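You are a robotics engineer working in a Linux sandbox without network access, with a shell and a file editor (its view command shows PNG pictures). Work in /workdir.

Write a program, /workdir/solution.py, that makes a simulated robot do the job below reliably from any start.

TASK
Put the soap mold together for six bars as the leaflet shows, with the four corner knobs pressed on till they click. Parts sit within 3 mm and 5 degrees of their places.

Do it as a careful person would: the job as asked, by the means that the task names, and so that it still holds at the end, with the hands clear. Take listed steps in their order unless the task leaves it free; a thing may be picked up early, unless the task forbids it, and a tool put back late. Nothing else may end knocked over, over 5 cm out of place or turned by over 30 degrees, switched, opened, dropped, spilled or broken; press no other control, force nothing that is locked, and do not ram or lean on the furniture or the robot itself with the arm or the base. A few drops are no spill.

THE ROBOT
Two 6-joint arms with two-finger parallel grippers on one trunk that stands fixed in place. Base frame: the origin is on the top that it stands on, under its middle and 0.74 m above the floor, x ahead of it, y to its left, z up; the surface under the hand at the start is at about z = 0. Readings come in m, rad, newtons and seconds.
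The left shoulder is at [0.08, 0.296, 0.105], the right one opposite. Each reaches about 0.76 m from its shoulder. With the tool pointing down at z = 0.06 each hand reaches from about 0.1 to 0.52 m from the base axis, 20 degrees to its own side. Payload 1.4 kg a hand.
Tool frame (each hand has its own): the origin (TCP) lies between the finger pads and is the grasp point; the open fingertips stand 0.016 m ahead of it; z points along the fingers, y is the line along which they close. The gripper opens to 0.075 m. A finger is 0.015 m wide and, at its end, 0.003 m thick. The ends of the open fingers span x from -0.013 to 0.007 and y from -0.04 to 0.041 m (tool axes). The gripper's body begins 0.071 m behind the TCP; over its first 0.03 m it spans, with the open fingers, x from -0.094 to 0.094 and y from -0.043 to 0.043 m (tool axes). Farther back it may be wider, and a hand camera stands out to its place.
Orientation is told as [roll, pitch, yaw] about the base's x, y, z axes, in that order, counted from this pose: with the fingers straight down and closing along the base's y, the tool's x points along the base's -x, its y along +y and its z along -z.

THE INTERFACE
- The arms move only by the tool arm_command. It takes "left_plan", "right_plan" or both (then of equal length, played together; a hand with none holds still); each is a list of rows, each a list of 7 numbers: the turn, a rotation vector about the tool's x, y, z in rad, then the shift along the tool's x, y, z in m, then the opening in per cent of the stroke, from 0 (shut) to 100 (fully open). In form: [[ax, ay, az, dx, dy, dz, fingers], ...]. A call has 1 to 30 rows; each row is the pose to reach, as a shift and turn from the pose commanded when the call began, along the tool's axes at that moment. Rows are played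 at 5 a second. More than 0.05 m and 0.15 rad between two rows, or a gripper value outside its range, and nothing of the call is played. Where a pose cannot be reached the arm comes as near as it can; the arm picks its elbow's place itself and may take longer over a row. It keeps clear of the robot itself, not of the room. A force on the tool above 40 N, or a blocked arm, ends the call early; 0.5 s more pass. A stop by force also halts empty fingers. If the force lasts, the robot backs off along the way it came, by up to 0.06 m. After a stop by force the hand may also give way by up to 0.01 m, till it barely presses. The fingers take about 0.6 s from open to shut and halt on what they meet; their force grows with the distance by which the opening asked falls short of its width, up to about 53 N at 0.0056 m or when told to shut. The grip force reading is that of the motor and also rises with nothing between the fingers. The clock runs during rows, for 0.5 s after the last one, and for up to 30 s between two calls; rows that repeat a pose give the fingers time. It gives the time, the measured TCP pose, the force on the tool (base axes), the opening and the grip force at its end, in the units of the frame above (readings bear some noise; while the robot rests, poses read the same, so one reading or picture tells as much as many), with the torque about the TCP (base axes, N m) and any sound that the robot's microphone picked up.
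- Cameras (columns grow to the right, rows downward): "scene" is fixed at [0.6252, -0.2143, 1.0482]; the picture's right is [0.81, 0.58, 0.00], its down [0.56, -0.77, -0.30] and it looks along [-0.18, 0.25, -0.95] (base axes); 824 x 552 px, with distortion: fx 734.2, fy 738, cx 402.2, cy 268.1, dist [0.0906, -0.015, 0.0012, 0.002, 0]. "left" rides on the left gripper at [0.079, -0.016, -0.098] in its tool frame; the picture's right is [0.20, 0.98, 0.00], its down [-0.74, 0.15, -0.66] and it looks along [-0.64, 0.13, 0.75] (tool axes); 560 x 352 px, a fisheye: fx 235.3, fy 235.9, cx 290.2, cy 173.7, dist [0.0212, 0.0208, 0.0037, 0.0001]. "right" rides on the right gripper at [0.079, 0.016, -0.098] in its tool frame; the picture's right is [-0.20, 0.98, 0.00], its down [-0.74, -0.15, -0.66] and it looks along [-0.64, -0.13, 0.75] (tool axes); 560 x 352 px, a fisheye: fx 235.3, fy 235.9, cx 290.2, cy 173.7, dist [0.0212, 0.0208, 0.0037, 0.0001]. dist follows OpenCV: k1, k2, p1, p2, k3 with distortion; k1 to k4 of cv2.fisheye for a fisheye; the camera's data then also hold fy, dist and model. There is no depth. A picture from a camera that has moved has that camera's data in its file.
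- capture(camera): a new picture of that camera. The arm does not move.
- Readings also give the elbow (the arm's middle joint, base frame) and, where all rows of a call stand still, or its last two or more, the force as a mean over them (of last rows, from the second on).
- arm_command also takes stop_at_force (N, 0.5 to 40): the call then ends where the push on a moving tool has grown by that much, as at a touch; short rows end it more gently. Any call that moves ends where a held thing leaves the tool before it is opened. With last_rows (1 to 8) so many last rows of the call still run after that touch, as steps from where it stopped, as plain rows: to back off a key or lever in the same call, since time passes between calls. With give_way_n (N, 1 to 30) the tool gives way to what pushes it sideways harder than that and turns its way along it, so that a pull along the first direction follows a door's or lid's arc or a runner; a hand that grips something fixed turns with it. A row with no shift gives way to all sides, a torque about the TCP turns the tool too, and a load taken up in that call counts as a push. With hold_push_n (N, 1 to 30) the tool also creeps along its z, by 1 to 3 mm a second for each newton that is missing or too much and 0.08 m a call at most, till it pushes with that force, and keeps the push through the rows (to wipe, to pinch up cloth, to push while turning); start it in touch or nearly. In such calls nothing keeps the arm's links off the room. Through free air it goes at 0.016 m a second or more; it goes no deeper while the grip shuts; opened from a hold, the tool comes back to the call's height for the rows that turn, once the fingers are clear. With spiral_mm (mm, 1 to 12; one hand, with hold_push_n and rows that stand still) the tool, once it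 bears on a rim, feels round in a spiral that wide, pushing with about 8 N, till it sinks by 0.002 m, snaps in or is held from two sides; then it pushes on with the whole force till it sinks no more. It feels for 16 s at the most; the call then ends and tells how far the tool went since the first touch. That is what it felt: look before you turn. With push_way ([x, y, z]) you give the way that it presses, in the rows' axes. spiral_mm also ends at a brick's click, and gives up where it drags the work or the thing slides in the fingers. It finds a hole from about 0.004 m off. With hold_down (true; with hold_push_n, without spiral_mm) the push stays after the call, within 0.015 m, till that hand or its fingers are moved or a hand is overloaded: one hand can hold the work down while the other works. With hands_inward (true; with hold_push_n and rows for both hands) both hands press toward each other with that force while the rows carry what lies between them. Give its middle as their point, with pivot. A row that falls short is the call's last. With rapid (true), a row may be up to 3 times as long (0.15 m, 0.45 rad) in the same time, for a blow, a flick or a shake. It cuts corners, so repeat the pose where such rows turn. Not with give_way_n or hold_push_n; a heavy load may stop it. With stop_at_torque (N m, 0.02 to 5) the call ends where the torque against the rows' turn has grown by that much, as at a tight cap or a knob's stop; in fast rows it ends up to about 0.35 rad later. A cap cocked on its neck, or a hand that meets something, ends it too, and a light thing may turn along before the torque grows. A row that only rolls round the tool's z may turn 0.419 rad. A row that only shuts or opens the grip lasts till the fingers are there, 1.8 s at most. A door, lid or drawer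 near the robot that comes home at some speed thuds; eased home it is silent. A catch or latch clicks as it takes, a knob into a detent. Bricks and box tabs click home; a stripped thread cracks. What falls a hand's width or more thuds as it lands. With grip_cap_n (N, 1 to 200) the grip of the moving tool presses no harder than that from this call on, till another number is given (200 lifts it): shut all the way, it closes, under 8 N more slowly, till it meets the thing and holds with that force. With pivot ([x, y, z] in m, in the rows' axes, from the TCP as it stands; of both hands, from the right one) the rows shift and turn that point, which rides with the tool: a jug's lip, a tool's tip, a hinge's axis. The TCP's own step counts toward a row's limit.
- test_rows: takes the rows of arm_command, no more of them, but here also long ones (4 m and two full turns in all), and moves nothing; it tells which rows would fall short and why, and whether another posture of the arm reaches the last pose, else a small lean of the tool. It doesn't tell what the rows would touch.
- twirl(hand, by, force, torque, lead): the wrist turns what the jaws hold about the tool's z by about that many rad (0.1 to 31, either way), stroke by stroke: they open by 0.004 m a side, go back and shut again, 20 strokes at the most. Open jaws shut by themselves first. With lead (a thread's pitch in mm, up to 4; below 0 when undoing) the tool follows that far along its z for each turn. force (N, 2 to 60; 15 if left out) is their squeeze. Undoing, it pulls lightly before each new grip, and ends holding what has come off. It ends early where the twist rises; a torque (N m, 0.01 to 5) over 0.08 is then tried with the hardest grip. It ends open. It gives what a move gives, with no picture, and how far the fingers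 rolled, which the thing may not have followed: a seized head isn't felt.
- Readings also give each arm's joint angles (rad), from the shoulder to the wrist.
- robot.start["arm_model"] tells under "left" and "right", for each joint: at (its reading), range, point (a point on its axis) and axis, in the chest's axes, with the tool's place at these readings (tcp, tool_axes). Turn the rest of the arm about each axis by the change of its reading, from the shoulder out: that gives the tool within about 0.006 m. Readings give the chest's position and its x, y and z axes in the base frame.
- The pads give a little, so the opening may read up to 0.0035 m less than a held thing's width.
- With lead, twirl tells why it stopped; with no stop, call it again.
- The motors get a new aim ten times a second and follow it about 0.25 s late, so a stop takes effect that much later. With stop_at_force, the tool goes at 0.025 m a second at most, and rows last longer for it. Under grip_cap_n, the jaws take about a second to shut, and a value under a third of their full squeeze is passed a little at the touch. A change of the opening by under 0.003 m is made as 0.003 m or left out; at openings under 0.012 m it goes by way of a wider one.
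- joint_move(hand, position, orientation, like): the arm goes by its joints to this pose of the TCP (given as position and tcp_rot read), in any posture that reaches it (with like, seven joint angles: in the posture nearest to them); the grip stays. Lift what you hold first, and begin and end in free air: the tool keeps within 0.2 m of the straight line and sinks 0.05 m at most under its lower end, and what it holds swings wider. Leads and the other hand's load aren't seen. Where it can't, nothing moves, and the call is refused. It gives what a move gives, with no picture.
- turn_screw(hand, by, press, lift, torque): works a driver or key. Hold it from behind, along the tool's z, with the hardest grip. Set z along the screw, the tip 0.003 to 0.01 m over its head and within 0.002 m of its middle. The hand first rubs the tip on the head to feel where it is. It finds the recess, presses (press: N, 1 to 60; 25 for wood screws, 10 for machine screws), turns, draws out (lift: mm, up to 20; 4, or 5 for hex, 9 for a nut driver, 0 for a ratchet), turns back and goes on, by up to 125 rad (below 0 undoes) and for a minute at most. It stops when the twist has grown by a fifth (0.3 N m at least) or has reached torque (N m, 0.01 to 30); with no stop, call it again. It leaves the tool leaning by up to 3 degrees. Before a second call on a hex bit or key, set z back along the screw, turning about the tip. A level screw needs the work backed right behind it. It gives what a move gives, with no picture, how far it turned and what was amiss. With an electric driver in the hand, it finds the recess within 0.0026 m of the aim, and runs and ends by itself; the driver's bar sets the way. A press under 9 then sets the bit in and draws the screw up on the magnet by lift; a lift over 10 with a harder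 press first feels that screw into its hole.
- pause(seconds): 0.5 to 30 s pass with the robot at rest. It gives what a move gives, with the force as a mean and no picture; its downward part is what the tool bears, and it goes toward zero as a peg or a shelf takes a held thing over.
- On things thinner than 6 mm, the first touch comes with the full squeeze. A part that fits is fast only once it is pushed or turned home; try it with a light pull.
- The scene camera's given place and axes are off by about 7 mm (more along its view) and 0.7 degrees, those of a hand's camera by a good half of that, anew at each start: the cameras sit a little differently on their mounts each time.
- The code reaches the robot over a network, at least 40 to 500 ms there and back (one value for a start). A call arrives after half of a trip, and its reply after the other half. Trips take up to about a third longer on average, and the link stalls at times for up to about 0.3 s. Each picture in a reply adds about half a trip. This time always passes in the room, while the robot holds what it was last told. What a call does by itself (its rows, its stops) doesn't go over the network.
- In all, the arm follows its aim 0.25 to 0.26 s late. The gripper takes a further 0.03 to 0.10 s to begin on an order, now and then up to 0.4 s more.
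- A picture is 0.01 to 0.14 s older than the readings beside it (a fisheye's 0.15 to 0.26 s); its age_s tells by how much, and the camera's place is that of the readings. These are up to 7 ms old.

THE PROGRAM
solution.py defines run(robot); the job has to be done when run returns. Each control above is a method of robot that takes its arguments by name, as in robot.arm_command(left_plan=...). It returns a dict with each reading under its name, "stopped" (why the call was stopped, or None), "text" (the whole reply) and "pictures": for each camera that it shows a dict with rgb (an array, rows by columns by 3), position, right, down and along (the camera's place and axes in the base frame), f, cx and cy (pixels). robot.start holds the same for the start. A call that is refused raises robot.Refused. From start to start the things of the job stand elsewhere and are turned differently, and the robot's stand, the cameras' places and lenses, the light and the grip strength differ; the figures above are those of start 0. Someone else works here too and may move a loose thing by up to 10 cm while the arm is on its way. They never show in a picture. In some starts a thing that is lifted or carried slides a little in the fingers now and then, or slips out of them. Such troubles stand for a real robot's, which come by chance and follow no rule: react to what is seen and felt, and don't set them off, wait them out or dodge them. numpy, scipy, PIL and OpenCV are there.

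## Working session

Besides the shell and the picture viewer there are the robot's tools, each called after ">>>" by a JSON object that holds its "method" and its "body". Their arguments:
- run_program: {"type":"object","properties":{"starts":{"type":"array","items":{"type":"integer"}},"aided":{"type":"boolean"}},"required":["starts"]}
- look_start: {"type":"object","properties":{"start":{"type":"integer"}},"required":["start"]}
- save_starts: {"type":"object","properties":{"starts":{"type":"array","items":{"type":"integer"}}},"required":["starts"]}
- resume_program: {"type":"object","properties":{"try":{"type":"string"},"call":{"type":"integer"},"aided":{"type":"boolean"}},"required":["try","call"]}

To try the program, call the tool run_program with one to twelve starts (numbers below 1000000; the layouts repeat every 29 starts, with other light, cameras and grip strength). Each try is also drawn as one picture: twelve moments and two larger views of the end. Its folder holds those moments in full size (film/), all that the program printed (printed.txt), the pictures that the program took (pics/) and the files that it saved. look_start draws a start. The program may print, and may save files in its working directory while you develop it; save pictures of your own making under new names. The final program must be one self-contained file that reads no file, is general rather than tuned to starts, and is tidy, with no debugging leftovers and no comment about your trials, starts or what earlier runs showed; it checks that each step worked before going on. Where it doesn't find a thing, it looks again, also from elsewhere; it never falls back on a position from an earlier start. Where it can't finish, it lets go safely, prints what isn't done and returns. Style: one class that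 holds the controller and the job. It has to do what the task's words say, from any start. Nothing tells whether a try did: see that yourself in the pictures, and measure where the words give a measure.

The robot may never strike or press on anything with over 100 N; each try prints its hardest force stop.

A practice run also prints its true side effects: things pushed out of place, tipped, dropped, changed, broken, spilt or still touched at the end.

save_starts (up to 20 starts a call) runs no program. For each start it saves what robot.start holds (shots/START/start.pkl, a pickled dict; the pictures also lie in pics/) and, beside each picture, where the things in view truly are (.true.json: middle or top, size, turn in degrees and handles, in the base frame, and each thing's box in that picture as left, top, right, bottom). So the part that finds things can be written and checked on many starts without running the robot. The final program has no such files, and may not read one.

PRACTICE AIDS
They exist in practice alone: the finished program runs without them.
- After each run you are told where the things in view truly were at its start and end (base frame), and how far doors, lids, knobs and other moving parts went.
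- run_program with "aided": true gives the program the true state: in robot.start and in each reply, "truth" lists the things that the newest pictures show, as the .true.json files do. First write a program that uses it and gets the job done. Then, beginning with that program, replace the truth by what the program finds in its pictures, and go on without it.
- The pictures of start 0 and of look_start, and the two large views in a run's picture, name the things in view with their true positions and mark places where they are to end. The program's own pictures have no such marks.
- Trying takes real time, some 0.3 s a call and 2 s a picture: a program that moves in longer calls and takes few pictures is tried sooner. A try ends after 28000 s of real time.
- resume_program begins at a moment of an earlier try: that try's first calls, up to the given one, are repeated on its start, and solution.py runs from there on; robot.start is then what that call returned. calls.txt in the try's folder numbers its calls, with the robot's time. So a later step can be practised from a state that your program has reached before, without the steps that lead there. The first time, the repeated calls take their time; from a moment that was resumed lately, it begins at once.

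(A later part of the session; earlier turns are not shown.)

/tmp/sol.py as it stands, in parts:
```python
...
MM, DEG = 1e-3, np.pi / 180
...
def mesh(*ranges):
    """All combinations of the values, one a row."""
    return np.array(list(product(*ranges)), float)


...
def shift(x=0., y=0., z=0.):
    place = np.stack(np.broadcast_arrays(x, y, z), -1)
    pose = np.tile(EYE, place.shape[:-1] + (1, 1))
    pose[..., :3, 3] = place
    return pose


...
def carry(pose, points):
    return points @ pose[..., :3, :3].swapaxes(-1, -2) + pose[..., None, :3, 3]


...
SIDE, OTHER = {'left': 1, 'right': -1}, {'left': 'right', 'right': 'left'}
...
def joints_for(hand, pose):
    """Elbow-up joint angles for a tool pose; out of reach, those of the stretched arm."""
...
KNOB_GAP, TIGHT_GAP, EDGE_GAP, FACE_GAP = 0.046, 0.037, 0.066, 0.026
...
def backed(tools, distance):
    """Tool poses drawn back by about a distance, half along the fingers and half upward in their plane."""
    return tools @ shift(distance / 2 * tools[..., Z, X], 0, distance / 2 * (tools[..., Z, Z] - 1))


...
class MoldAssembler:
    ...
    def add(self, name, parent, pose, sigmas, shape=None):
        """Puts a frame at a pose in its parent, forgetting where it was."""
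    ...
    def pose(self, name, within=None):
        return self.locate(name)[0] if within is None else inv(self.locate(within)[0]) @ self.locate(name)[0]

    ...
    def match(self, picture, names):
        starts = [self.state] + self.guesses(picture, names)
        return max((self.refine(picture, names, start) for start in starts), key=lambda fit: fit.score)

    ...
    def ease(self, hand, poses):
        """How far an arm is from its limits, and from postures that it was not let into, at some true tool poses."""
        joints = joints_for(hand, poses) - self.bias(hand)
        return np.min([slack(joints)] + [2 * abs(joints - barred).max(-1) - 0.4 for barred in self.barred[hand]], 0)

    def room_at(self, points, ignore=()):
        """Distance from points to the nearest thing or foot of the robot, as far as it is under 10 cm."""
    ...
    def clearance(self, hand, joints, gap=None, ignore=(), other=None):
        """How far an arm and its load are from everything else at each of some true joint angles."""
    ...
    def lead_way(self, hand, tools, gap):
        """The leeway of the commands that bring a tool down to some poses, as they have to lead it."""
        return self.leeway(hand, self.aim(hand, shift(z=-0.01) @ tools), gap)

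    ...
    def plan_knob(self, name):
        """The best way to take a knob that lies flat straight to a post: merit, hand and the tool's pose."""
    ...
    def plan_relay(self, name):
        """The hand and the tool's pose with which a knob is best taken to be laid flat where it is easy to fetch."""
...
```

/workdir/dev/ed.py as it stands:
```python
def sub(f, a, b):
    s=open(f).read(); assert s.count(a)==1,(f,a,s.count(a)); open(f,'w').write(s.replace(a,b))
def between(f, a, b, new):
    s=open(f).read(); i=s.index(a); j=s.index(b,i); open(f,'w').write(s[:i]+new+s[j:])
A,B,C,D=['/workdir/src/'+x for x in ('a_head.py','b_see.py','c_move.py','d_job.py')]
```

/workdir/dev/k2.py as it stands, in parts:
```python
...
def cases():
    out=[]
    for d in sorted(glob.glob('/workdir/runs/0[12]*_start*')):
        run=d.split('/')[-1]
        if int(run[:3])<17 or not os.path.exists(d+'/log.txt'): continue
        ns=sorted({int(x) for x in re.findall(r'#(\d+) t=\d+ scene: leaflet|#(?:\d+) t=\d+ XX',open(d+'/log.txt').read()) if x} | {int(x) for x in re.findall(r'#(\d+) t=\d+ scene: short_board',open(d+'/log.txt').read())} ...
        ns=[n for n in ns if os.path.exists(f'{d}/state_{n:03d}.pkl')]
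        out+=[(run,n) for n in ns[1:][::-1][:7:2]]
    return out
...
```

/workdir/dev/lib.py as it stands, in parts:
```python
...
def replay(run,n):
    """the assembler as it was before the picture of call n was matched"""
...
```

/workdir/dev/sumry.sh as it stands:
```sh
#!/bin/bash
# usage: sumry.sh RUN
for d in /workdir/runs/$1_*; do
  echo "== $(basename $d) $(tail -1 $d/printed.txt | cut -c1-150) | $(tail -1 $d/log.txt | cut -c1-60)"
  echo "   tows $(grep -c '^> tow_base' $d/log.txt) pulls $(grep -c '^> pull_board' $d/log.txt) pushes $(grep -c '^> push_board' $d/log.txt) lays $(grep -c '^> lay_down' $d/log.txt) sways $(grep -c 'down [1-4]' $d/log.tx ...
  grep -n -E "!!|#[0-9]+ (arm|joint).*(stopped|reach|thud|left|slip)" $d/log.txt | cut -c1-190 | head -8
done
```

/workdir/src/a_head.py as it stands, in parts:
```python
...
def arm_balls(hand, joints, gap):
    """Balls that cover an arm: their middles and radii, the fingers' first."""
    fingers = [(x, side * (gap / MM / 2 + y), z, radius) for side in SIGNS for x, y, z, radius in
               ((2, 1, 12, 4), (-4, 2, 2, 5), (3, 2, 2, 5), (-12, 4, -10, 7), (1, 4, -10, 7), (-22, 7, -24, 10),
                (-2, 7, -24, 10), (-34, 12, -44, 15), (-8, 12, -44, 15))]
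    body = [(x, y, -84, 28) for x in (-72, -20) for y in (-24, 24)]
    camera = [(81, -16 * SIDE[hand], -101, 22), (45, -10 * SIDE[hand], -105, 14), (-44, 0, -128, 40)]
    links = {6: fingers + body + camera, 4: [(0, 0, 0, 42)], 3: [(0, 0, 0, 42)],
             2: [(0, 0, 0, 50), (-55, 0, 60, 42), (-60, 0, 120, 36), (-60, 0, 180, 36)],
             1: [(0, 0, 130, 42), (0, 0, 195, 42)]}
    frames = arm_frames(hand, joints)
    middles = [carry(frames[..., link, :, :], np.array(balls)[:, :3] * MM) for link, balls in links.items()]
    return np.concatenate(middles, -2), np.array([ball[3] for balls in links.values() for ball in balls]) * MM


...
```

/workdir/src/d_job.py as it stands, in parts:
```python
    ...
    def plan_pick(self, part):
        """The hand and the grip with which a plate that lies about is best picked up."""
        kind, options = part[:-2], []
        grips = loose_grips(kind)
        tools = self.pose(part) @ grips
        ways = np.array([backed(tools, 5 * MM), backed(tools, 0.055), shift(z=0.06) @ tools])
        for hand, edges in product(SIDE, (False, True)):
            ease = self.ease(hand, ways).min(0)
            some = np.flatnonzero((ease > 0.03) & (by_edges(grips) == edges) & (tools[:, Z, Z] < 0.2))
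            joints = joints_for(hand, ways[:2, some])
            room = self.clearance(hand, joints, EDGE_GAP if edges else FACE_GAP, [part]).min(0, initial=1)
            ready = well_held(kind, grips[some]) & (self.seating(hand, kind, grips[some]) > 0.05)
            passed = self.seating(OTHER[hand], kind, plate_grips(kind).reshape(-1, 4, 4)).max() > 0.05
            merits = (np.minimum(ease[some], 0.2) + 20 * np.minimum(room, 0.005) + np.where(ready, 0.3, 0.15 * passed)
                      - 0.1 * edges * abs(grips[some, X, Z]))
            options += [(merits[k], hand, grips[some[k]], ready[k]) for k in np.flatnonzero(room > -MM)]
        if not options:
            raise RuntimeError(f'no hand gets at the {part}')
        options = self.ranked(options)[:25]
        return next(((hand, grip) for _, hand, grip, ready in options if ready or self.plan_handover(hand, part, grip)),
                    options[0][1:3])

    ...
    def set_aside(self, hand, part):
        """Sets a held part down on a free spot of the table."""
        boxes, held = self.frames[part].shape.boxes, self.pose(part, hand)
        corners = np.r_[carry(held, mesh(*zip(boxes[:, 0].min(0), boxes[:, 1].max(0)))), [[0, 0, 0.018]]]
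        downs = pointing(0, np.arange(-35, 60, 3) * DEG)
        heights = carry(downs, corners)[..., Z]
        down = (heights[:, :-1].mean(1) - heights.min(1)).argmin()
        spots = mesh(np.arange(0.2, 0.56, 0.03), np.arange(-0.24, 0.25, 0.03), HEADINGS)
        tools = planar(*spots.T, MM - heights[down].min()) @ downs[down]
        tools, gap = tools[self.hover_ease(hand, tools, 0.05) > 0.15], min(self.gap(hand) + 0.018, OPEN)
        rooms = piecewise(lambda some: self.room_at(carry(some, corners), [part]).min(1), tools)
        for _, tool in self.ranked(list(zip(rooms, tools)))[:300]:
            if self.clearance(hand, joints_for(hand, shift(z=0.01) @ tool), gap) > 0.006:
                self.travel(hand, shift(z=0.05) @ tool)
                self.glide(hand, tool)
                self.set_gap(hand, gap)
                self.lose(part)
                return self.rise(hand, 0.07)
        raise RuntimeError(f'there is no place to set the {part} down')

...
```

```bash
cd /workdir && cat dev/k10.py; cat dev/lib.py; cat dev/ex12.py; dev/sumry.sh 031
```

```text
from lib import *
import re,ast
def trace(run,n):
    for l in open(f'/workdir/runs/{run}/trace.txt'):
        if l.startswith(f'{n} '): return [ast.literal_eval(x) for x in re.findall(r'\[.*?\]',l)]
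for run,npic,ncon,hand,gap in (('031_start302',371,374,'right',.046),('031_start302',397,400,'left',.046),('031_start293',392,395,'left',.046),('031_start293',492,495,'left',.046),('031_start303',452,456,'left',.037)):
    m,pic,names=replay(run,npic); m.learn(pic,names); name=names[0]
    p,r,f=trace(run,ncon)
    m.reading=dict(m.reading);m.reading[hand+'_position']=p;m.reading[hand+'_tcp_rot']=r
    m.joints[hand]=joints_for(hand,m.read_pose(hand))
    j=m.joints[hand]+m.bias(hand)
    mid,rad=arm_balls(hand,j,gap)
    room=np.minimum(m.room_at(mid,[name]),mid[:,2])-rad
    mid2=mid-[0,0,.006];room2=np.minimum(m.room_at(mid2,[name]),mid2[:,2])-rad
    print(run,npic,names,'room',(room[[0,1,2,3,9,10,11,12]]*1e3).round(1),'at goal',(room2.min()*1e3).round(1))
    B=inv(m.pose('short board'));T=m.pose(hand)
    print('   tips in board',(carry(B@T,np.array([(x,s*gap/2,.016) for s in (-1,1) for x in (-.001,.008)]))*1e3).round(1).tolist(),'knob',(m.pose(name,'short board')[:3,3]*1e3).round(1), 'z',T[:3,2])
    print('   knob-board sd',relcov(m,name,'short board',[0,0,0])*1e3)
import sys,os,glob,pickle,json,time,cv2,numpy as np
sys.path.insert(0,'/workdir/dev')
np.set_printoptions(precision=3,suppress=True,linewidth=170)
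src=''.join(open(f).read() for f in sorted(glob.glob('/workdir/src/[a-e]_*.py')))
open('/tmp/sol.py','w').write(src)
exec(compile(src,'/tmp/sol.py','exec'))
from mont import mont
class Fake:
    Refused=KeyError
    def __init__(s,n): s.start=pickle.load(open(f'/workdir/shots/{n}/start.pkl','rb'));s.true=json.load(open(f'/workdir/shots/{n}/pics/000_scene.true.json'))['things']
    def capture(s,camera): return {'pictures':s.start['pictures']}
def overlay(m,pic,names,s=2):
    im=cv2.resize(np.uint8(pic.rgb[:,:,::-1]),None,fx=s,fy=s,interpolation=cv2.INTER_CUBIC)
    for k,n in enumerate(names):
        p,st=m.outline(pic,n)
        if len(p):
            for u in m.imaged(pic,n,p,st).pixels: cv2.circle(im,(int((u[0]+.5)*s),int((u[1]+.5)*s)),1 if s>1.5 else 0,[(0,0,255),(255,0,0),(0,255,255),(255,0,255)][k%4],-1)
    return im
def replay(run,n):
    """the assembler as it was before the picture of call n was matched"""
    d=glob.glob(f'/workdir/runs/{run:03d}_*' if isinstance(run,int) else f'/workdir/runs/{run}')[0]
    m=MoldAssembler.__new__(MoldAssembler);m.__dict__.update(pickle.load(open(f'{d}/state_{n:03d}.pkl','rb')))
    for k,f in m.frames.items():
        s=f.shape; f.shape=None if s is None else {'P':PLATES,'S':SHAPES,'K':{0:KNOB}}[s[0]][s[1]]
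    for h in SIDE:
        if h+' fingers' in m.frames: m.frames[h+' fingers'].shape=finger_shape(h)
    cam,lens,names=pickle.load(open(f'{d}/pic_{n:03d}.pkl','rb'))
    return m,develop(cam,lens),names
def relcov(m,a,b,pt):
    (A,ta),(B,tb)=m.locate(a),m.locate(b);t=ta-tb;p=carry(A,np.array([pt]))[0]
    J=B[:3,:3].T@(t[3:]+np.cross(t[:3].T,p).T);return np.sqrt(np.diag(J@m.cov@J.T))
def log(*a): print(*a)
RES = ('024_start122', 313)
BLIND = True
_ds = MoldAssembler.dark_spots
def _dark(self, picture):
    r = _ds(self, picture)
    log('   spots', picture.camera, r[:6, :2].round(3).tolist())
    if BLIND and picture.camera == 'scene':
        true = np.array([(0.105, 0.07)])
        return r[:0]
    return r
MoldAssembler.dark_spots = _dark
def run(robot):
    m = resumed(robot, *RES)
    m.tried = []
    for h in SIDE: m.frames[h + ' fingers'].shape = finger_shape(h)
    MoldAssembler.prepare = lambda self: None
    try: m.run()
    except Exception: log(_tb.format_exc())
== 031_start290 The mold is put together. | rss 322 calls 471 clock 916.0 cpu 94.94772798
   tows 1 pulls 1 pushes 1 lays 1 sways 13 press 20 20 20 24  ends -0.2 0.4 -0.4 -0.3 -0.2 0.9 0.8 0.3 -0.2 -0.1 -0.4 
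== 031_start292 The mold is put together. | rss 332 calls 375 clock 691.4 cpu 78.735078792
   tows 1 pulls 0 pushes 0 lays 0 sways 0 press 20 20 16 16  ends 0.1 0.5 -0.7 0.3 0.5 0.8 1.2 0.2 0.4 0.1 0.6 
241:!! mishap the knob 0 is not where it was expected
== 031_start293 The mold is put together. | rss 380 calls 686 clock 1080.0 cpu 128.852501543
   tows 2 pulls 1 pushes 1 lays 2 sways 6 press 20 20 20 20  ends -0.3 1.4 -0.2 0.3 -0.1 0.6 0.6 0.7 0.2 1.1 0.4 
337:!! mishap the left hand cannot reach its goal
360:!! mishap the left hand does not get at the knob 0
454:!! mishap the left hand does not get at the knob 1
502:!! mishap the left hand does not get at the knob 1
550:!! mishap the left hand does not get at the knob 1
== 031_start295 The mold is put together. | rss 329 calls 430 clock 847.4 cpu 93.256914857
   tows 2 pulls 1 pushes 1 lays 0 sways 5 press 12 20 24 12  ends -0.2 0.5   0.2   0.4 -0.1 -0.3 -0.1 
== 031_start299 The mold is put together. | rss 331 calls 480 clock 989.8 cpu 100.692664875
   tows 1 pulls 1 pushes 1 lays 3 sways 8 press 24 16 12 12  ends 0.2 0.9 2.3 -0.1 -0.7 0.5 0.4 0.2  0.5  
== 031_start301 The mold is put together. | rss 361 calls 464 clock 942.4 cpu 102.049591827
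   tows 1 pulls 1 pushes 1 lays 1 sways 9 press 20 24 16 20  ends 0.2 -0.1 -0.3 -0.3 -0.8 0.7 0.8 -0.3 0.4 -0.4  
358:   #401 arm_command None ["left hand out of reach, approached as far as the arm can: row 1 (row 1: the arm would meet the robot's body; short by 0.004 m and 0.017 rad)"]
360:   #403 arm_command None ["left hand out of reach, approached as far as the arm can: row 1 (row 1: the arm would meet the robot's body; short by 0.006 m and 0.0 rad)"]
361:!! mishap the left arm was stopped: it cannot go there
== 031_start302 The mold is put together. | rss 342 calls 543 clock 911.3 cpu 103.872022943
   tows 1 pulls 1 pushes 1 lays 1 sways 8 press 20 16 20 20  ends 0.4 0.3 -0.1 0.2 -0.1 0.2 0.3 0.8 0.7 0.9 0.8 
338:!! mishap the right hand does not get at the knob 2
361:!! mishap the left hand does not get at the knob 2
== 031_start303 The mold is put together. | rss 323 calls 551 clock 1196.1 cpu 118.395246999
   tows 1 pulls 1 pushes 1 lays 2 sways 5 press 16 24 16 20  ends 1.6 -0.7 -0.5 0.3 0.1 0.4 0.5 -0.4 -0.6 -0.5 -0.7 
350:!! mishap the left hand does not get at the knob 3
397:   #457 arm_command stopped in row 1 (left hand): the force on the tool passed its limit at 40 N (the readings are from after the stop); the commanded pose is now the measured one []
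398:!! mishap the left arm was stopped: stopped in row 1 (left hand): the force on the tool passed its limit at 40 N (the readings are from after the stop); the commanded pose is now the mea
419:!! mishap the right hand does not get at the knob 3
== 031_start304 The mold is put together. | rss 329 calls 545 clock 1031.5 cpu 110.640768325
   tows 1 pulls 1 pushes 1 lays 2 sways 21 press 20 16 20 16  ends -0.7 1.1  0.5 -0.6 0.7 0.6 -0.8  -0.9 -0.8 
== 031_start306 The mold is put together. | rss 323 calls 450 clock 989.2 cpu 98.519469576
   tows 2 pulls 1 pushes 1 lays 1 sways 7 press 24 24 20 20  ends 0.1 0.7 -0.4 0.6  0.6 0.6 0.5 0.2 0.6  
```

```bash
cd /workdir/dev && export OMP_NUM_THREADS=1 OPENBLAS_NUM_THREADS=1 && python3 k10.py; sed -n 325,365p ../runs/031_start293/log.txt | cut -c1-220; echo ......; sed -n 435,556p ../runs/031_start293/log.txt | cut -c1-220
```

```text
031_start302 371 ['knob 2'] room [ 5.6 10.1 12.5 20.5 18.4 27.  25.6 38.1] at goal 4.9
   tips in board [[-83.0, -2.9, 23.0], [-83.2, -11.6, 20.7], [-129.0, -1.8, 22.8], [-129.2, -10.5, 20.5]] knob [-106.7   -5.6   18.4] z [ 0.015  0.265 -0.964]
   knob-board sd [0.234 0.375 0.345]
031_start302 397 ['knob 2'] room [11.3 15.4 20.1 14.7  2.5  7.   9.5 13.7] at goal 0.6
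   tips in board [[-137.3, 61.4, 11.1], [-145.1, 64.9, 14.1], [-118.5, 103.4, 11.1], [-126.2, 106.9, 14.1]] knob [-129.2   83.2    8.3] z [-0.304  0.148 -0.941]
   knob-board sd [0.273 0.296 0.247]
031_start293 392 ['knob 0'] room [11.7 17.8 20.7 19.8  2.9  9.7 11.1 15.4] at goal -0.2
   tips in board [[-136.4, 39.4, 11.1], [-144.5, 43.1, 12.6], [-117.1, 81.1, 11.1], [-125.1, 84.8, 12.6]] knob [-129.6   61.5    8.7] z [-0.147  0.079 -0.986]
   knob-board sd [0.264 0.272 0.246]
031_start293 492 ['knob 1'] room [12.4 14.5 20.7 15.8  4.8  9.3 11.9 13.1] at goal 1.6
   tips in board [[-135.1, 39.5, 11.2], [-143.0, 42.3, 14.2], [-119.4, 82.7, 11.5], [-127.4, 85.6, 14.5]] knob [-129.8   61.7    8.7] z [-0.306  0.14  -0.942]
   knob-board sd [0.258 0.28  0.273]
031_start303 452 ['knob 3'] room [ 6.7 10.2 12.6 12.5 16.2 20.6 24.2 23.9] at goal 1.0
   tips in board [[-126.5, -1.5, 6.3], [-119.1, -1.4, 11.5], [-132.5, -36.8, 15.7], [-125.1, -36.7, 20.8]] knob [-130.9  -16.3   15. ] z [ 0.536 -0.316 -0.782]
   knob-board sd [0.136 0.294 0.415]
  #376 t=680 scene: base=0.83/231 long_wall_0=0.94/106 long_wall_1=0.96/96 long_divider_2=0.94/114 short_wall_0=0.79/58 short_wall_1=0.89/54 cross_divider_2=0.78/80 cross_divider_3=0.95/86
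  #376 t=680 scene: long_board=0.80/386
  #376 t=680 scene: short_board=0.79/445
  #376 t=680 scene: leaflet=0.95/154
   at base [ 0.345 -0.215] -35 | long board [0.751 0.083] 9 | short board [0.215 0.092] -4 knobs 2
> fit_knob #376 t=680 []
> inspect #376 t=680 ['knob 1']
  #378 t=688 right camera: short_board=0.76/387
     rests 0/8:-2 88/15:-1 88/15:2 88/15:12 88/15:-1 88/15:11 88/15:10 0/18:3 88/25:-3 88/25:1 88/25:5 88/25:2 88/25:6 88/25:10 32/15:27
  #378 t=688 right camera: knob_1=0.81/122
     face 0.99 45.39202 [-0.5   0.64  0.59]
   knob plan knob 1 0 None [0.089 0.082 0.015] [-0.521  0.033  0.853]
!! mishap the left hand cannot reach its goal
    r = f(self, *a, **k)    ~~~~~~~~~~~^^^^^^^^^^^^^^^^^^^^^^^^^^
> withdraw #380 t=697 ['left']
> withdraw #380 t=697 ['right']
> survey #380 t=697 []
  #381 t=697 scene: base=0.84/214 long_wall_0=0.95/103 long_wall_1=0.97/96 long_divider_2=0.94/113 short_wall_0=0.81/58 short_wall_1=0.86/55 cross_divider_2=0.78/80 cross_divider_3=0.95/86
  #381 t=697 scene: long_board=0.80/386
  #381 t=697 scene: short_board=0.79/444
  #381 t=697 scene: leaflet=0.95/154
   at base [ 0.345 -0.215] -35 | long board [0.751 0.083] 9 | short board [0.214 0.092] -4 knobs 2
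> fit_knob #381 t=697 []
> inspect #381 t=697 ['knob 0']
  #384 t=707 right camera: short_board=0.65/457
     rests 0/8:30 88/15:5 88/15:0 88/15:3 88/15:7 88/15:1 88/15:3 32/15:1
  #384 t=707 right camera: knob_0=0.88/114
     face 0.91 44.797623 [ 0.12 -0.82  0.57]
   knob plan knob 0 0 None [0.089 0.162 0.008] [-0.003  0.001  1.   ]
  #388 t=721 left camera: knob_0=0.68/124 base=0.66/79 short_board=0.71/283
     face 0.93 43.42105 [-0.25  0.07  0.96]
> reach_for #388 t=721 ['left', 'knob 0', 0.046, 0.05]
  #390 t=723 left camera: knob_0=0.69/125 base=0.66/79 short_board=0.71/207
  #392 t=725 left camera: knob_0=0.74/136
     reach miss [ 0.8 -0.1  5.8]
!! mishap the left hand does not get at the knob 0
    self.reach_for(hand, part, grip, gap, height)    r = f(self, *a, **k)
> withdraw #398 t=729 ['left']
   #406 test_rows None ['left hand would fall short: row 1 (row 1: joint 4 at its end (1 is at the shoulder); short by 0.029 m and 0.0 rad; no clear posture reaches the last pose from here; it does with the tool turned b
   #407 test_rows None ['left hand would fall short: row 1 (row 1: joint 4 at its end (1 is at the shoulder); short by 0.03 m and 0.0 rad; no clear posture reaches the last pose from here; it does with the tool turned by
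   #408 test_rows None ['left hand would fall short: row 1 (row 1: joint 4 at its end (1 is at the shoulder); short by 0.028 m and 0.0 rad; no clear posture reaches the last pose from here; it does with the tool turned b
......
> survey #479 t=834 []
  #481 t=838 scene: base=0.83/205 long_wall_0=0.95/99 long_wall_1=0.97/95 long_divider_2=0.94/115 short_wall_0=0.82/57 short_wall_1=0.92/48 cross_divider_2=0.80/80 cross_divider_3=0.94/86
  #481 t=838 scene: long_board=0.80/386
  #481 t=838 scene: short_board=0.79/450
  #481 t=838 scene: leaflet=0.95/154
   at base [ 0.345 -0.215] -35 | long board [0.751 0.083] 9 | short board [0.214 0.092] -4 knobs 1
> fit_knob #481 t=838 []
> inspect #481 t=838 ['knob 1']
  #484 t=847 right camera: short_board=0.66/477
     rests 0/8:28 88/15:1 88/15:3 88/15:1 88/15:5 88/15:6 88/15:2 32/15:2
  #484 t=847 right camera: knob_1=0.85/112
     face 0.94 38.034004 [ 0.12 -0.78  0.61]
   knob plan knob 1 0 None [0.089 0.161 0.008] [-0.002  0.     1.   ]
  #488 t=863 left camera: knob_1=0.84/104 base=0.70/67 short_wall_1=0.84/29 short_board=0.67/222
     face 1.0 56.360153 [-0.11  0.    0.99]
> reach_for #488 t=863 ['left', 'knob 1', 0.046, 0.05]
  #490 t=865 left camera: knob_1=0.81/106 base=0.72/65 short_wall_1=0.81/27 short_board=0.66/218
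  #492 t=866 left camera: knob_1=0.81/119
     reach miss [0.3 0.2 6.6]
!! mishap the left hand does not get at the knob 1
    self.reach_for(hand, part, grip, gap, height)    r = f(self, *a, **k)
> withdraw #498 t=871 ['left']
   #506 test_rows None ['left hand would fall short: row 1 (row 1: joint 4 at its end (1 is at the shoulder); short by 0.051 m and 0.0 rad; no clear posture reaches the last pose from here; it does with the tool turned b
   #507 test_rows None ['left hand would fall short: row 1 (row 1: joint 4 at its end (1 is at the shoulder); short by 0.053 m and 0.0 rad; no clear posture reaches the last pose from here; it does with the tool turned b
   #508 test_rows None ['left hand would fall short: row 1 (row 1: joint 4 at its end (1 is at the shoulder); short by 0.061 m and 0.0 rad; no clear posture reaches the last pose from here; it does with the tool turned b
   #509 test_rows None ['left hand would fall short: row 1 (row 1: joint 4 at its end (1 is at the shoulder); short by 0.055 m and 0.0 rad; no clear posture reaches the last pose from here; it does with the tool turned b
   #510 test_rows None ['left hand would fall short: row 1 (row 1: joint 4 at its end (1 is at the shoulder); short by 0.053 m and 0.0 rad; no clear posture reaches the last pose from here; it does with the tool turned b
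   #511 test_rows None ['left hand would fall short: row 1 (row 1: joint 4 at its end (1 is at the shoulder); short by 0.058 m and 0.0 rad; no clear posture reaches the last pose from here; it does with the tool turned b
   #512 test_rows None ['left hand would fall short: row 1 (row 1: joint 4 at its end (1 is at the shoulder); short by 0.065 m and 0.0 rad; no clear posture reaches the last pose from here; it does with the tool turned b
   #513 test_rows None ['left hand would fall short: row 1 (row 1: joint 4 at its end (1 is at the shoulder); short by 0.055 m and 0.0 rad; no clear posture reaches the last pose from here; it does with the tool turned b
   #514 test_rows None ['left hand would fall short: row 1 (row 1: joint 4 at its end (1 is at the shoulder); short by 0.059 m and 0.0 rad; no clear posture reaches the last pose from here; it does with the tool turned b
   #515 test_rows None ['left hand would fall short: row 1 (row 1: joint 4 at its end (1 is at the shoulder); short by 0.06 m and 0.0 rad; no clear posture reaches the last pose from here; it does with the tool turned by
   #516 test_rows None ['left hand would fall short: row 1 (row 1: joint 4 at its end (1 is at the shoulder); short by 0.053 m and 0.0 rad; no clear posture reaches the last pose from here; it does with the tool turned b
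   #517 test_rows None ['left hand would fall short: row 1 (row 1: joint 4 at its end (1 is at the shoulder); short by 0.056 m and 0.0 rad; no clear posture reaches the last pose from here; it does with the tool turned b
   #518 test_rows None ['left hand would fall short: row 1 (row 1: joint 4 at its end (1 is at the shoulder); short by 0.06 m and 0.0 rad; no clear posture reaches the last pose from here; it does with the tool turned by
   #519 test_rows None ['left hand would fall short: row 1 (row 1: joint 4 at its end (1 is at the shoulder); short by 0.061 m and 0.0 rad; no clear posture reaches the last pose from here; it does with the tool turned b
   #520 test_rows None ['left hand would fall short: row 1 (row 1: joint 4 at its end (1 is at the shoulder); short by 0.054 m and 0.0 rad; no clear posture reaches the last pose from here; it does with the tool turned b
   #521 test_rows None ['left hand would fall short: row 1 (row 1: joint 4 at its end (1 is at the shoulder); short by 0.061 m and 0.0 rad; no clear posture reaches the last pose from here; it does with the tool turned b
   #522 test_rows None ['left hand would fall short: row 1 (row 1: joint 4 at its end (1 is at the shoulder); short by 0.055 m and 0.0 rad; no clear posture reaches the last pose from here; it does with the tool turned b
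   #523 test_rows None ['left hand would fall short: row 1 (row 1: joint 4 at its end (1 is at the shoulder); short by 0.059 m and 0.0 rad; no clear posture reaches the last pose from here; it does with the tool turned b
   #524 test_rows None ['left hand would fall short: row 1 (row 1: joint 4 at its end (1 is at the shoulder); short by 0.062 m and 0.0 rad; no clear posture reaches the last pose from here; it does with the tool turned b
   #525 test_rows None ['left hand would fall short: row 1 (row 1: joint 4 at its end (1 is at the shoulder); short by 0.061 m and 0.0 rad; no clear posture reaches the last pose from here; it does with the tool turned b
   #526 test_rows None ['left hand would fall short: row 1 (row 1: joint 4 at its end (1 is at the shoulder); short by 0.059 m and 0.0 rad; no clear posture reaches the last pose from here; it does with the tool turned b
   #527 test_rows None ['left hand would fall short: row 1 (row 1: joint 4 at its end (1 is at the shoulder); short by 0.061 m and 0.0 rad; no clear posture reaches the last pose from here; it does with the tool turned b
   #528 test_rows None ['left hand would fall short: row 1 (row 1: joint 4 at its end (1 is at the shoulder); short by 0.065 m and 0.0 rad; no clear posture reaches the last pose from here; it does with the tool turned b
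   #529 test_rows None ['left hand would fall short: row 1 (row 1: joint 4 at its end (1 is at the shoulder); short by 0.067 m and 0.0 rad; no clear posture reaches the last pose from here; it does with the tool turned b
   #530 test_rows None ['left hand would fall short: row 1 (row 1: joint 4 at its end (1 is at the shoulder); short by 0.066 m and 0.0 rad; no clear posture reaches the last pose from here; it does with the tool turned b
> withdraw #530 t=879 ['right']
> survey #530 t=879 []
  #532 t=886 scene: base=0.83/199 long_wall_0=0.95/99 long_wall_1=0.96/95 long_divider_2=0.94/117 short_wall_0=0.82/57 short_wall_1=0.92/48 cross_divider_2=0.80/80 cross_divider_3=0.94/86
  #532 t=886 scene: long_board=0.80/386
  #532 t=886 scene: short_board=0.80/451
  #532 t=886 scene: leaflet=0.96/154
   at base [ 0.345 -0.215] -35 | long board [0.751 0.082] 9 | short board [0.214 0.092] -4 knobs 1
> fit_knob #532 t=886 []
> inspect #532 t=886 ['knob 1']
  #535 t=895 right camera: short_board=0.67/455
     rests 0/8:29 88/15:2 88/15:2 88/15:-1 88/15:9 88/15:7 88/15:3 32/15:1
  #535 t=895 right camera: knob_1=0.88/113
     face 0.95 39.917606 [ 0.11 -0.81  0.57]
   knob plan knob 1 0 None [0.089 0.161 0.008] [-0.003  0.001  1.   ]
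  #539 t=911 left camera: knob_1=0.82/109 base=0.70/78 short_wall_1=0.81/32 short_board=0.69/227
     face 0.96 53.325138 [-0.12 -0.01  0.99]
> reach_for #539 t=911 ['left', 'knob 1', 0.046, 0.05]
  #541 t=912 left camera: knob_1=0.83/109 base=0.72/72 short_wall_1=0.89/29 short_board=0.69/221
  #543 t=914 left camera: knob_1=0.78/119
     reach miss [-2.8  3.   3.4]
!! mishap the left hand does not get at the knob 1
    self.reach_for(hand, part, grip, gap, height)    r = f(self, *a, **k)
> withdraw #549 t=919 ['left']
   #557 test_rows None ['left hand would fall short: row 1 (row 1: joint 4 at its end (1 is at the shoulder); short by 0.05 m and 0.0 rad; no clear posture reaches the last pose from here; it does with the tool turned by
   #558 test_rows None ['left hand would fall short: row 1 (row 1: joint 4 at its end (1 is at the shoulder); short by 0.051 m and 0.0 rad; no clear posture reaches the last pose from here; it does with the tool turned b
   #559 test_rows None ['left hand would fall short: row 1 (row 1: joint 4 at its end (1 is at the shoulder); short by 0.063 m and 0.0 rad; no clear posture reaches the last pose from here; it does with the tool turned b
   #560 test_rows None ['left hand would fall short: row 1 (row 1: joint 4 at its end (1 is at the shoulder); short by 0.058 m and 0.0 rad; no clear posture reaches the last pose from here; it does with the tool turned b
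   #561 test_rows None ['left hand would fall short: row 1 (row 1: joint 4 at its end (1 is at the shoulder); short by 0.059 m and 0.0 rad; no clear posture reaches the last pose from here; it does with the tool turned b
   #562 test_rows None ['left hand would fall short: row 1 (row 1: joint 4 at its end (1 is at the shoulder); short by 0.057 m and 0.0 rad; no clear posture reaches the last pose from here; it does with the tool turned b
   #563 test_rows None ['left hand would fall short: row 1 (row 1: joint 4 at its end (1 is at the shoulder); short by 0.051 m and 0.0 rad; no clear posture reaches the last pose from here; it does with the tool turned b
   #564 test_rows None ['left hand would fall short: row 1 (row 1: joint 4 at its end (1 is at the shoulder); short by 0.052 m and 0.0 rad; no clear posture reaches the last pose from here; it does with the tool turned b
   #565 test_rows None ['left hand would fall short: row 1 (row 1: joint 4 at its end (1 is at the shoulder); short by 0.051 m and 0.0 rad; no clear posture reaches the last pose from here; it does with the tool turned b
   #566 test_rows None ['left hand would fall short: row 1 (row 1: joint 4 at its end (1 is at the shoulder); short by 0.053 m and 0.0 rad; no clear posture reaches the last pose from here; it does with the tool turned b
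   #567 test_rows None ['left hand would fall short: row 1 (row 1: joint 4 at its end (1 is at the shoulder); short by 0.053 m and 0.0 rad; no clear posture reaches the last pose from here; it does with the tool turned b
   #568 test_rows None ['left hand would fall short: row 1 (row 1: joint 4 at its end (1 is at the shoulder); short by 0.057 m and 0.0 rad; no clear posture reaches the last pose from here; it does with the tool turned b
   #569 test_rows None ['left hand would fall short: row 1 (row 1: joint 4 at its end (1 is at the shoulder); short by 0.054 m and 0.0 rad; no clear posture reaches the last pose from here; it does with the tool turned b
   #570 test_rows None ['left hand would fall short: row 1 (row 1: joint 4 at its end (1 is at the shoulder); short by 0.059 m and 0.0 rad; no clear posture reaches the last pose from here; it does with the tool turned b
   #571 test_rows None ['left hand would fall short: row 1 (row 1: joint 4 at its end (1 is at the shoulder); short by 0.053 m and 0.0 rad; no clear posture reaches the last pose from here; it does with the tool turned b
   #572 test_rows None ['left hand would fall short: row 1 (row 1: joint 4 at its end (1 is at the shoulder); short by 0.059 m and 0.0 rad; no clear posture reaches the last pose from here; it does with the tool turned b
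   #573 test_rows None ['left hand would fall short: row 1 (row 1: joint 4 at its end (1 is at the shoulder); short by 0.057 m and 0.0 rad; no clear posture reaches the last pose from here; it does with the tool turned b
   #574 test_rows None ['left hand would fall short: row 1 (row 1: joint 4 at its end (1 is at the shoulder); short by 0.064 m and 0.0 rad; no clear posture reaches the last pose from here; it does with the tool turned b
   #575 test_rows None ['left hand would fall short: row 1 (row 1: joint 4 at its end (1 is at the shoulder); short by 0.059 m and 0.0 rad; no clear posture reaches the last pose from here; it does with the tool turned b
   #576 test_rows None ['left hand would fall short: row 1 (row 1: joint 4 at its end (1 is at the shoulder); short by 0.059 m and 0.0 rad; no clear posture reaches the last pose from here; it does with the tool turned b
   #577 test_rows None ['left hand would fall short: row 1 (row 1: joint 4 at its end (1 is at the shoulder); short by 0.059 m and 0.0 rad; no clear posture reaches the last pose from here; it does with the tool turned b
   #578 test_rows None ['left hand would fall short: row 1 (row 1: joint 4 at its end (1 is at the shoulder); short by 0.057 m and 0.0 rad; no clear posture reaches the last pose from here; it does with the tool turned b
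   #579 test_rows None ['left hand would fall short: row 1 (row 1: joint 4 at its end (1 is at the shoulder); short by 0.06 m and 0.0 rad; no clear posture reaches the last pose from here; it does with the tool turned by
   #580 test_rows None ['left hand would fall short: row 1 (row 1: joint 4 at its end (1 is at the shoulder); short by 0.065 m and 0.0 rad; no clear posture reaches the last pose from here; it does with the tool turned b
   #581 test_rows None ['left hand would fall short: row 1 (row 1: joint 4 at its end (1 is at the shoulder); short by 0.064 m and 0.0 rad; no clear posture reaches the last pose from here; it does with the tool turned b
> withdraw #581 t=928 ['right']
> survey #581 t=928 []
  #583 t=935 scene: base=0.83/203 long_wall_0=0.95/99 long_wall_1=0.97/95 long_divider_2=0.94/117 short_wall_0=0.83/57 short_wall_1=0.92/48 cross_divider_2=0.80/80 cross_divider_3=0.94/86
  #583 t=935 scene: long_board=0.80/386
  #583 t=935 scene: short_board=0.79/451
  #583 t=935 scene: leaflet=0.96/154
   at base [ 0.345 -0.215] -35 | long board [0.751 0.082] 9 | short board [0.214 0.092] -4 knobs 1
> fit_knob #583 t=935 []
> inspect #583 t=935 ['knob 1']
  #586 t=945 right camera: short_board=0.67/455
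     rests 0/8:30 88/15:3 88/15:4 88/15:5 88/15:9 88/15:6 88/15:4 32/15:3
  #586 t=945 right camera: knob_1=0.88/113
     face 0.91 46.15207 [ 0.11 -0.81  0.57]
   knob plan knob 1 0 None [0.089 0.161 0.008] [-0.003  0.001  1.   ]
  #590 t=960 left camera: knob_1=0.81/107 base=0.71/66 short_board=0.67/219
     face 0.98 53.35161 [-0.12 -0.    0.99]
> reach_for #590 t=960 ['left', 'knob 1', 0.046, 0.05]
  #592 t=962 left camera: knob_1=0.81/109 base=0.69/65 short_board=0.67/214
  #594 t=964 left camera: knob_1=0.79/120
     reach miss [ 0.5 -0.3  7. ]
!! mishap the left hand does not get at the knob 1
    self.reach_for(hand, part, grip, gap, height)    r = f(self, *a, **k)
> withdraw #600 t=969 ['left']
   #608 test_rows None ['left hand would fall short: row 1 (row 1: joint 4 at its end (1 is at the shoulder); short by 0.053 m and 0.0 rad; no clear posture reaches the last pose from here; it does with the tool turned b
   #609 test_rows None ['left hand would fall short: row 1 (row 1: joint 4 at its end (1 is at the shoulder); short by 0.05 m and 0.0 rad; no clear posture reaches the last pose from here; it does with the tool turned by
   #610 test_rows None ['left hand would fall short: row 1 (row 1: joint 4 at its end (1 is at the shoulder); short by 0.048 m and 0.0 rad; no clear posture reaches the last pose from here; it does with the tool turned b
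   #611 test_rows None ['left hand would fall short: row 1 (row 1: joint 4 at its end (1 is at the shoulder); short by 0.05 m and 0.0 rad; no clear posture reaches the last pose from here; it does with the tool turned by
```

```bash
cd /workdir/dev && python3 - <<'EOF'
from ed import *
sub(A,"""               ((2, 1, 12, 4), (-4, 2, 2, 5), (3, 2, 2, 5), (-12, 4, -10, 7), (1, 4, -10, 7), (-22, 7, -24, 10),
                (-2, 7, -24, 10), (-34, 12, -44, 15), (-8, 12, -44, 15))]""",
"""               ((-5, 1.5, 13, 3.7), (5, 1.5, 13, 3.7), (-5, 2, 3, 5), (3, 2, 3, 5), (-12, 4, -10, 7), (1, 4, -10, 7),
                (-22, 7, -24, 10), (-2, 7, -24, 10), (-34, 12, -44, 15), (-8, 12, -44, 15))]""")
sub(D,"ways = np.array([backed(tools, 5 * MM), backed(tools, 0.055), shift(z=0.06) @ tools])","ways = np.array([backed(tools, 7 * MM), backed(tools, 0.055), shift(z=0.06) @ tools])")
sub(D,"""        corners = np.r_[carry(held, mesh(*zip(boxes[:, 0].min(0), boxes[:, 1].max(0)))), [[0, 0, 0.018]]]
""","""        fingertips = mesh([-0.008, 0.008], [0], [0.017])
        corners = np.r_[carry(held, mesh(*zip(boxes[:, 0].min(0), boxes[:, 1].max(0)))), fingertips]
""")
sub(D,"down = (heights[:, :-1].mean(1) - heights.min(1)).argmin()","down = (heights[:, :-2].mean(1) - heights.min(1)).argmin()")
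EOF
grep -n "\[-6:\]\|:-2\]" ../src/*.py | grep -v "name\[\|part\[\|target\["
sed -i 's/room\[\[0,1,2,3,9,10,11,12\]\]/room[[0,1,2,3,10,11,12,13]]/' k10.py
export OMP_NUM_THREADS=1 OPENBLAS_NUM_THREADS=1; python3 k10.py | grep room; ls -d ../runs/02[4-9]* ../runs/03* | wc -l; du -sh ../runs; df -h /workdir | tail -1
```

```text
../src/a_head.py:389:    slope = np.sqrt(((profile[:, 2:] - profile[:, :-2]) ** 2).mean(2))
../src/a_head.py:390:    before, peak, after, offsets = slope[:, :-2], slope[:, 1:-1], slope[:, 2:], offsets[2:-2]
../src/b_see.py:122:                middles, radii = middles[-6:], radii[-6:]
../src/c_move.py:177:            room[..., :-2] = np.minimum(room, distance_to_rod(middles, start, end) - radius)[..., :-2]
../src/d_job.py:444:        down = (heights[:, :-2].mean(1) - heights.min(1)).argmin()
031_start302 371 ['knob 2'] room [ 0.4  8.2  8.9 11.7 19.6 17.9 26.4 24.8] at goal -1.5
031_start302 397 ['knob 2'] room [ 8.3 11.7 14.2 19.1 -2.3  4.9  5.8  8.6] at goal -5.1
031_start293 392 ['knob 0'] room [ 9.8 11.5 16.5 19.7 -0.   4.6  8.5 10.2] at goal -6.0
031_start293 492 ['knob 1'] room [ 9.4 12.8 13.2 20.2 -0.1  7.2  8.  11. ] at goal -4.2
031_start303 452 ['knob 3'] room [ 2.5  4.   8.9 11.8 12.6 14.7 19.2 23.3] at goal -3.5
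37
9.1G	../runs
/dev/vda        252G   12G   71G  14% /
```

```bash
cd /workdir/dev && cat > k11.py <<'EOF'
from lib import *
import re
log=lambda *a:None
seen=set()
for d in sorted(glob.glob('/workdir/runs/0[23]*')):
    run=os.path.basename(d)
    if int(run[:3])<int(sys.argv[1]) or not os.path.exists(d+'/log.txt'): continue
    L=open(d+'/log.txt').read().split('\n')
    for i,l in enumerate(L):
        g=re.match(r"> reach_for #(\d+) t=\d+ \['(\w+)', '(knob \d)'",l)
        if not g: continue
        h=re.match(r"  #(\d+) t=",L[i+1])
        if not h: continue
        try: m,pic,names=replay(run,int(h.group(1)))
        except Exception as e: continue
        name=g.group(3);m.setbacks=0;m.barred={h:[] for h in SIDE}
        P=m.pose(name);key=(run,tuple((P[:2,3]/0.01).round()))
        if key in seen: continue
        seen.add(key)
        if m.room_at(P[None,:3,3],[name])[0]>0.035 or P[2,3]>0.016 and m.room_at(P[None,:3,3]+[0,0,.03],[name])[0]>0.037: continue
        for hh in SIDE: m.joints[hh]=m.homes[hh]
        merit,hand,tool=m.plan_knob(name);how='direct'
        if not hand:
            how='relay'
            try: hand,tool=m.plan_relay(name)
            except RuntimeError as e: print(run,h.group(1),P[:3,3],P[2,2].round(2),'NONE');continue
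        j=joints_for(hand,tool)
        print(run,h.group(1),P[:3,3],P[2,2].round(2),how,hand,'room',[round(1e3*float(m.clearance(hand,j,gp,[name])),1) for gp in (KNOB_GAP,TIGHT_GAP)],'lead',round(1e3*float(m.lead_way(hand,tool,TIGHT_GAP))),'ease',round(float(m.ease(hand,tool)),2),'tilt',round(np.arccos(-tool[2,2])/DEG),'depth',((inv(tool)@P)[2,3]*1e3).round(1),flush=True)
EOF
export OMP_NUM_THREADS=1 OPENBLAS_NUM_THREADS=1; time python3 k11.py 20
```

```text
021_start10 338 [0.099 0.002 0.015] 0.87 relay right room [2.6, 1.8] lead 19 ease 0.74 tilt 25 depth 12.1
021_start10 388 [0.347 0.189 0.015] 0.91 relay left room [6.0, 6.8] lead 151 ease 0.59 tilt 25 depth 15.0
021_start10 405 [0.256 0.077 0.019] 1.0 direct right room [3.8, 3.8] lead 126 ease 0.71 tilt 25 depth 13.0
021_start12 343 [0.119 0.09  0.018] 1.0 direct right room [1.4, 1.9] lead 14 ease 0.66 tilt 15 depth 13.0
021_start12 376 [0.098 0.178 0.008] 1.0 relay left room [-0.7, 0.4] lead 5 ease 0.31 tilt 30 depth 15.6
021_start21 300 [0.117 0.023 0.016] 0.85 relay left room [8.7, 8.7] lead 21 ease 0.29 tilt 18 depth 17.6
021_start21 417 [0.116 0.223 0.008] 1.0 relay left room [1.7, 0.8] lead 8 ease 0.43 tilt 20 depth 13.0
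021_start24 415 [0.1   0.175 0.015] 0.85 relay left room [1.9, 3.9] lead 13 ease 0.41 tilt 27 depth 14.6
021_start25 351 [0.434 0.602 0.015] 0.85 relay left room [7.9, 9.4] lead 159 ease 0.45 tilt 23 depth 17.4
021_start28 399 [0.36  0.125 0.015] 0.82 relay right room [6.6, 6.1] lead 116 ease 0.31 tilt 18 depth 14.6
021_start28 454 [0.165 0.222 0.015] 0.86 relay right room [3.0, 3.1] lead 11 ease 0.43 tilt 29 depth 11.9
021_start28 472 [0.165 0.221 0.015] 0.86 relay right room [7.6, 7.5] lead 20 ease 0.39 tilt 29 depth 17.2
021_start3 321 [0.096 0.079 0.015] 0.88 relay left room [9.9, 10.6] lead 13 ease 0.52 tilt 20 depth 17.8
021_start3 409 [0.09  0.16  0.009] 1.0 relay left room [0.9, 0.9] lead 13 ease 0.56 tilt 0 depth 19.0
021_start7 306 [0.361 0.005 0.009] 1.0 direct right room [0.9, 4.1] lead 157 ease 0.58 tilt 15 depth 13.0
021_start7 396 [0.129 0.219 0.015] 0.9 relay right room [-1.6, 1.1] lead 2 ease 0.39 tilt 41 depth 12.2
024_start120 353 [0.351 0.08  0.015] 0.82 relay left room [4.6, 4.2] lead 154 ease 0.7 tilt 15 depth 11.7
024_start120 403 [0.106 0.159 0.015] 0.84 relay right room [6.3, 7.5] lead 11 ease 0.61 tilt 19 depth 14.7
024_start120 454 [0.354 0.177 0.015] 0.89 relay left room [8.3, 8.3] lead 153 ease 0.52 tilt 4 depth 18.1
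024_start122 347 [0.104 0.033 0.016] 0.85 relay right room [5.4, 4.4] lead 10 ease 0.65 tilt 12 depth 14.8
024_start122 364 [0.242 0.08  0.019] 1.0 direct right room [4.1, 4.1] lead 94 ease 0.58 tilt 15 depth 13.0
024_start122 402 [0.35  0.219 0.015] 0.08 relay left room [3.2, 3.8] lead 155 ease 0.46 tilt 9 depth 9.0
024_start123 302 [0.362 0.006 0.009] 1.0 direct right room [2.9, 4.2] lead 157 ease 0.58 tilt 15 depth 13.0
024_start123 393 [0.129 0.219 0.015] 0.83 relay right room [-0.9, 1.8] lead 4 ease 0.41 tilt 40 depth 11.7
024_start126 340 [0.345 0.191 0.015] 0.9 relay left room [5.8, 7.2] lead 147 ease 0.48 tilt 18 depth 15.1
024_start126 417 [0.131 0.224 0.015] 0.81 relay right room [1.5, 2.8] lead 7 ease 0.37 tilt 41 depth 11.7
024_start136 414 [0.358 0.084 0.009] 1.0 direct right room [2.4, 3.9] lead 123 ease 0.47 tilt 20 depth 13.0
024_start137 412 [0.106 0.02  0.014] 0.89 relay left room [2.4, 1.6] lead 14 ease 0.62 tilt 18 depth 12.2
024_start137 463 [0.119 0.22  0.015] 0.86 relay left room [2.3, 3.1] lead 6 ease 0.36 tilt 33 depth 11.9
024_start143 328 [0.092 0.103 0.015] 0.84 relay left room [2.6, 2.7] lead 12 ease 0.62 tilt 5 depth 14.8
024_start143 443 [0.198 0.225 0.014] 0.9 relay left room [3.6, 3.0] lead 26 ease 0.4 tilt 11 depth 12.2
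028_start123 395 [0.13  0.218 0.016] 0.83 relay right room [0.1, 2.7] lead 5 ease 0.42 tilt 40 depth 11.8
029_start122 391 [0.104 0.033 0.016] 0.85 relay right room [4.0, 3.1] lead 11 ease 0.55 tilt 16 depth 11.9
029_start122 455 [0.35  0.219 0.014] 0.08 relay left room [5.9, 6.5] lead 155 ease 0.44 tilt 9 depth 12.0
031_start290 390 [0.12  0.113 0.018] 1.0 direct right room [0.6, 2.4] lead 46 ease 0.59 tilt 15 depth 13.0
031_start290 424 [0.356 0.142 0.015] 0.85 relay left room [3.2, 2.5] lead 153 ease 0.62 tilt 23 depth 11.9
031_start293 390 [0.089 0.162 0.008] 1.0 relay left room [1.0, 0.9] lead 10 ease 0.56 tilt 0 depth 19.0
031_start293 439 [0.089 0.082 0.015] 0.86 relay right room [0.7, 0.4] lead 42 ease 0.58 tilt 10 depth 12.0
031_start299 440 [0.355 0.147 0.014] 0.92 relay left room [3.6, 4.7] lead 147 ease 0.57 tilt 18 depth 12.4
031_start301 422 [0.092 0.109 0.015] 0.89 relay left room [3.1, 2.3] lead 30 ease 0.49 tilt 11 depth 12.2
031_start302 369 [0.119 0.091 0.019] 1.0 direct right room [0.4, 3.1] lead 52 ease 0.64 tilt 15 depth 13.0
031_start302 395 [0.099 0.18  0.009] 1.0 relay left room [0.6, 0.6] lead 2 ease 0.46 tilt 0 depth 19.0
031_start303 309 [ 0.343 -0.033  0.014] 0.0 relay right room [2.8, 3.4] lead 153 ease 0.27 tilt 12 depth 9.0
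031_start303 391 [0.093 0.081 0.015] 0.06 relay left room [2.6, 4.2] lead 14 ease 0.43 tilt 39 depth 13.7
031_start303 416 [0.118 0.185 0.019] 1.0 direct right room [3.2, 3.2] lead 8 ease 0.49 tilt 30 depth 13.0
031_start304 422 [0.348 0.052 0.014] 0.89 relay left room [10.0, 9.9] lead 156 ease 0.56 tilt 14 depth 18.0
031_start304 502 [0.099 0.002 0.015] 0.87 relay left room [4.0, 3.1] lead 21 ease 0.59 tilt 34 depth 12.0
031_start306 344 [0.346 0.019 0.015] 0.08 relay left room [3.2, 4.4] lead 158 ease 0.52 tilt 16 depth 11.9
real	0m39.162s
user	0m36.029s
sys	0m2.638s
```

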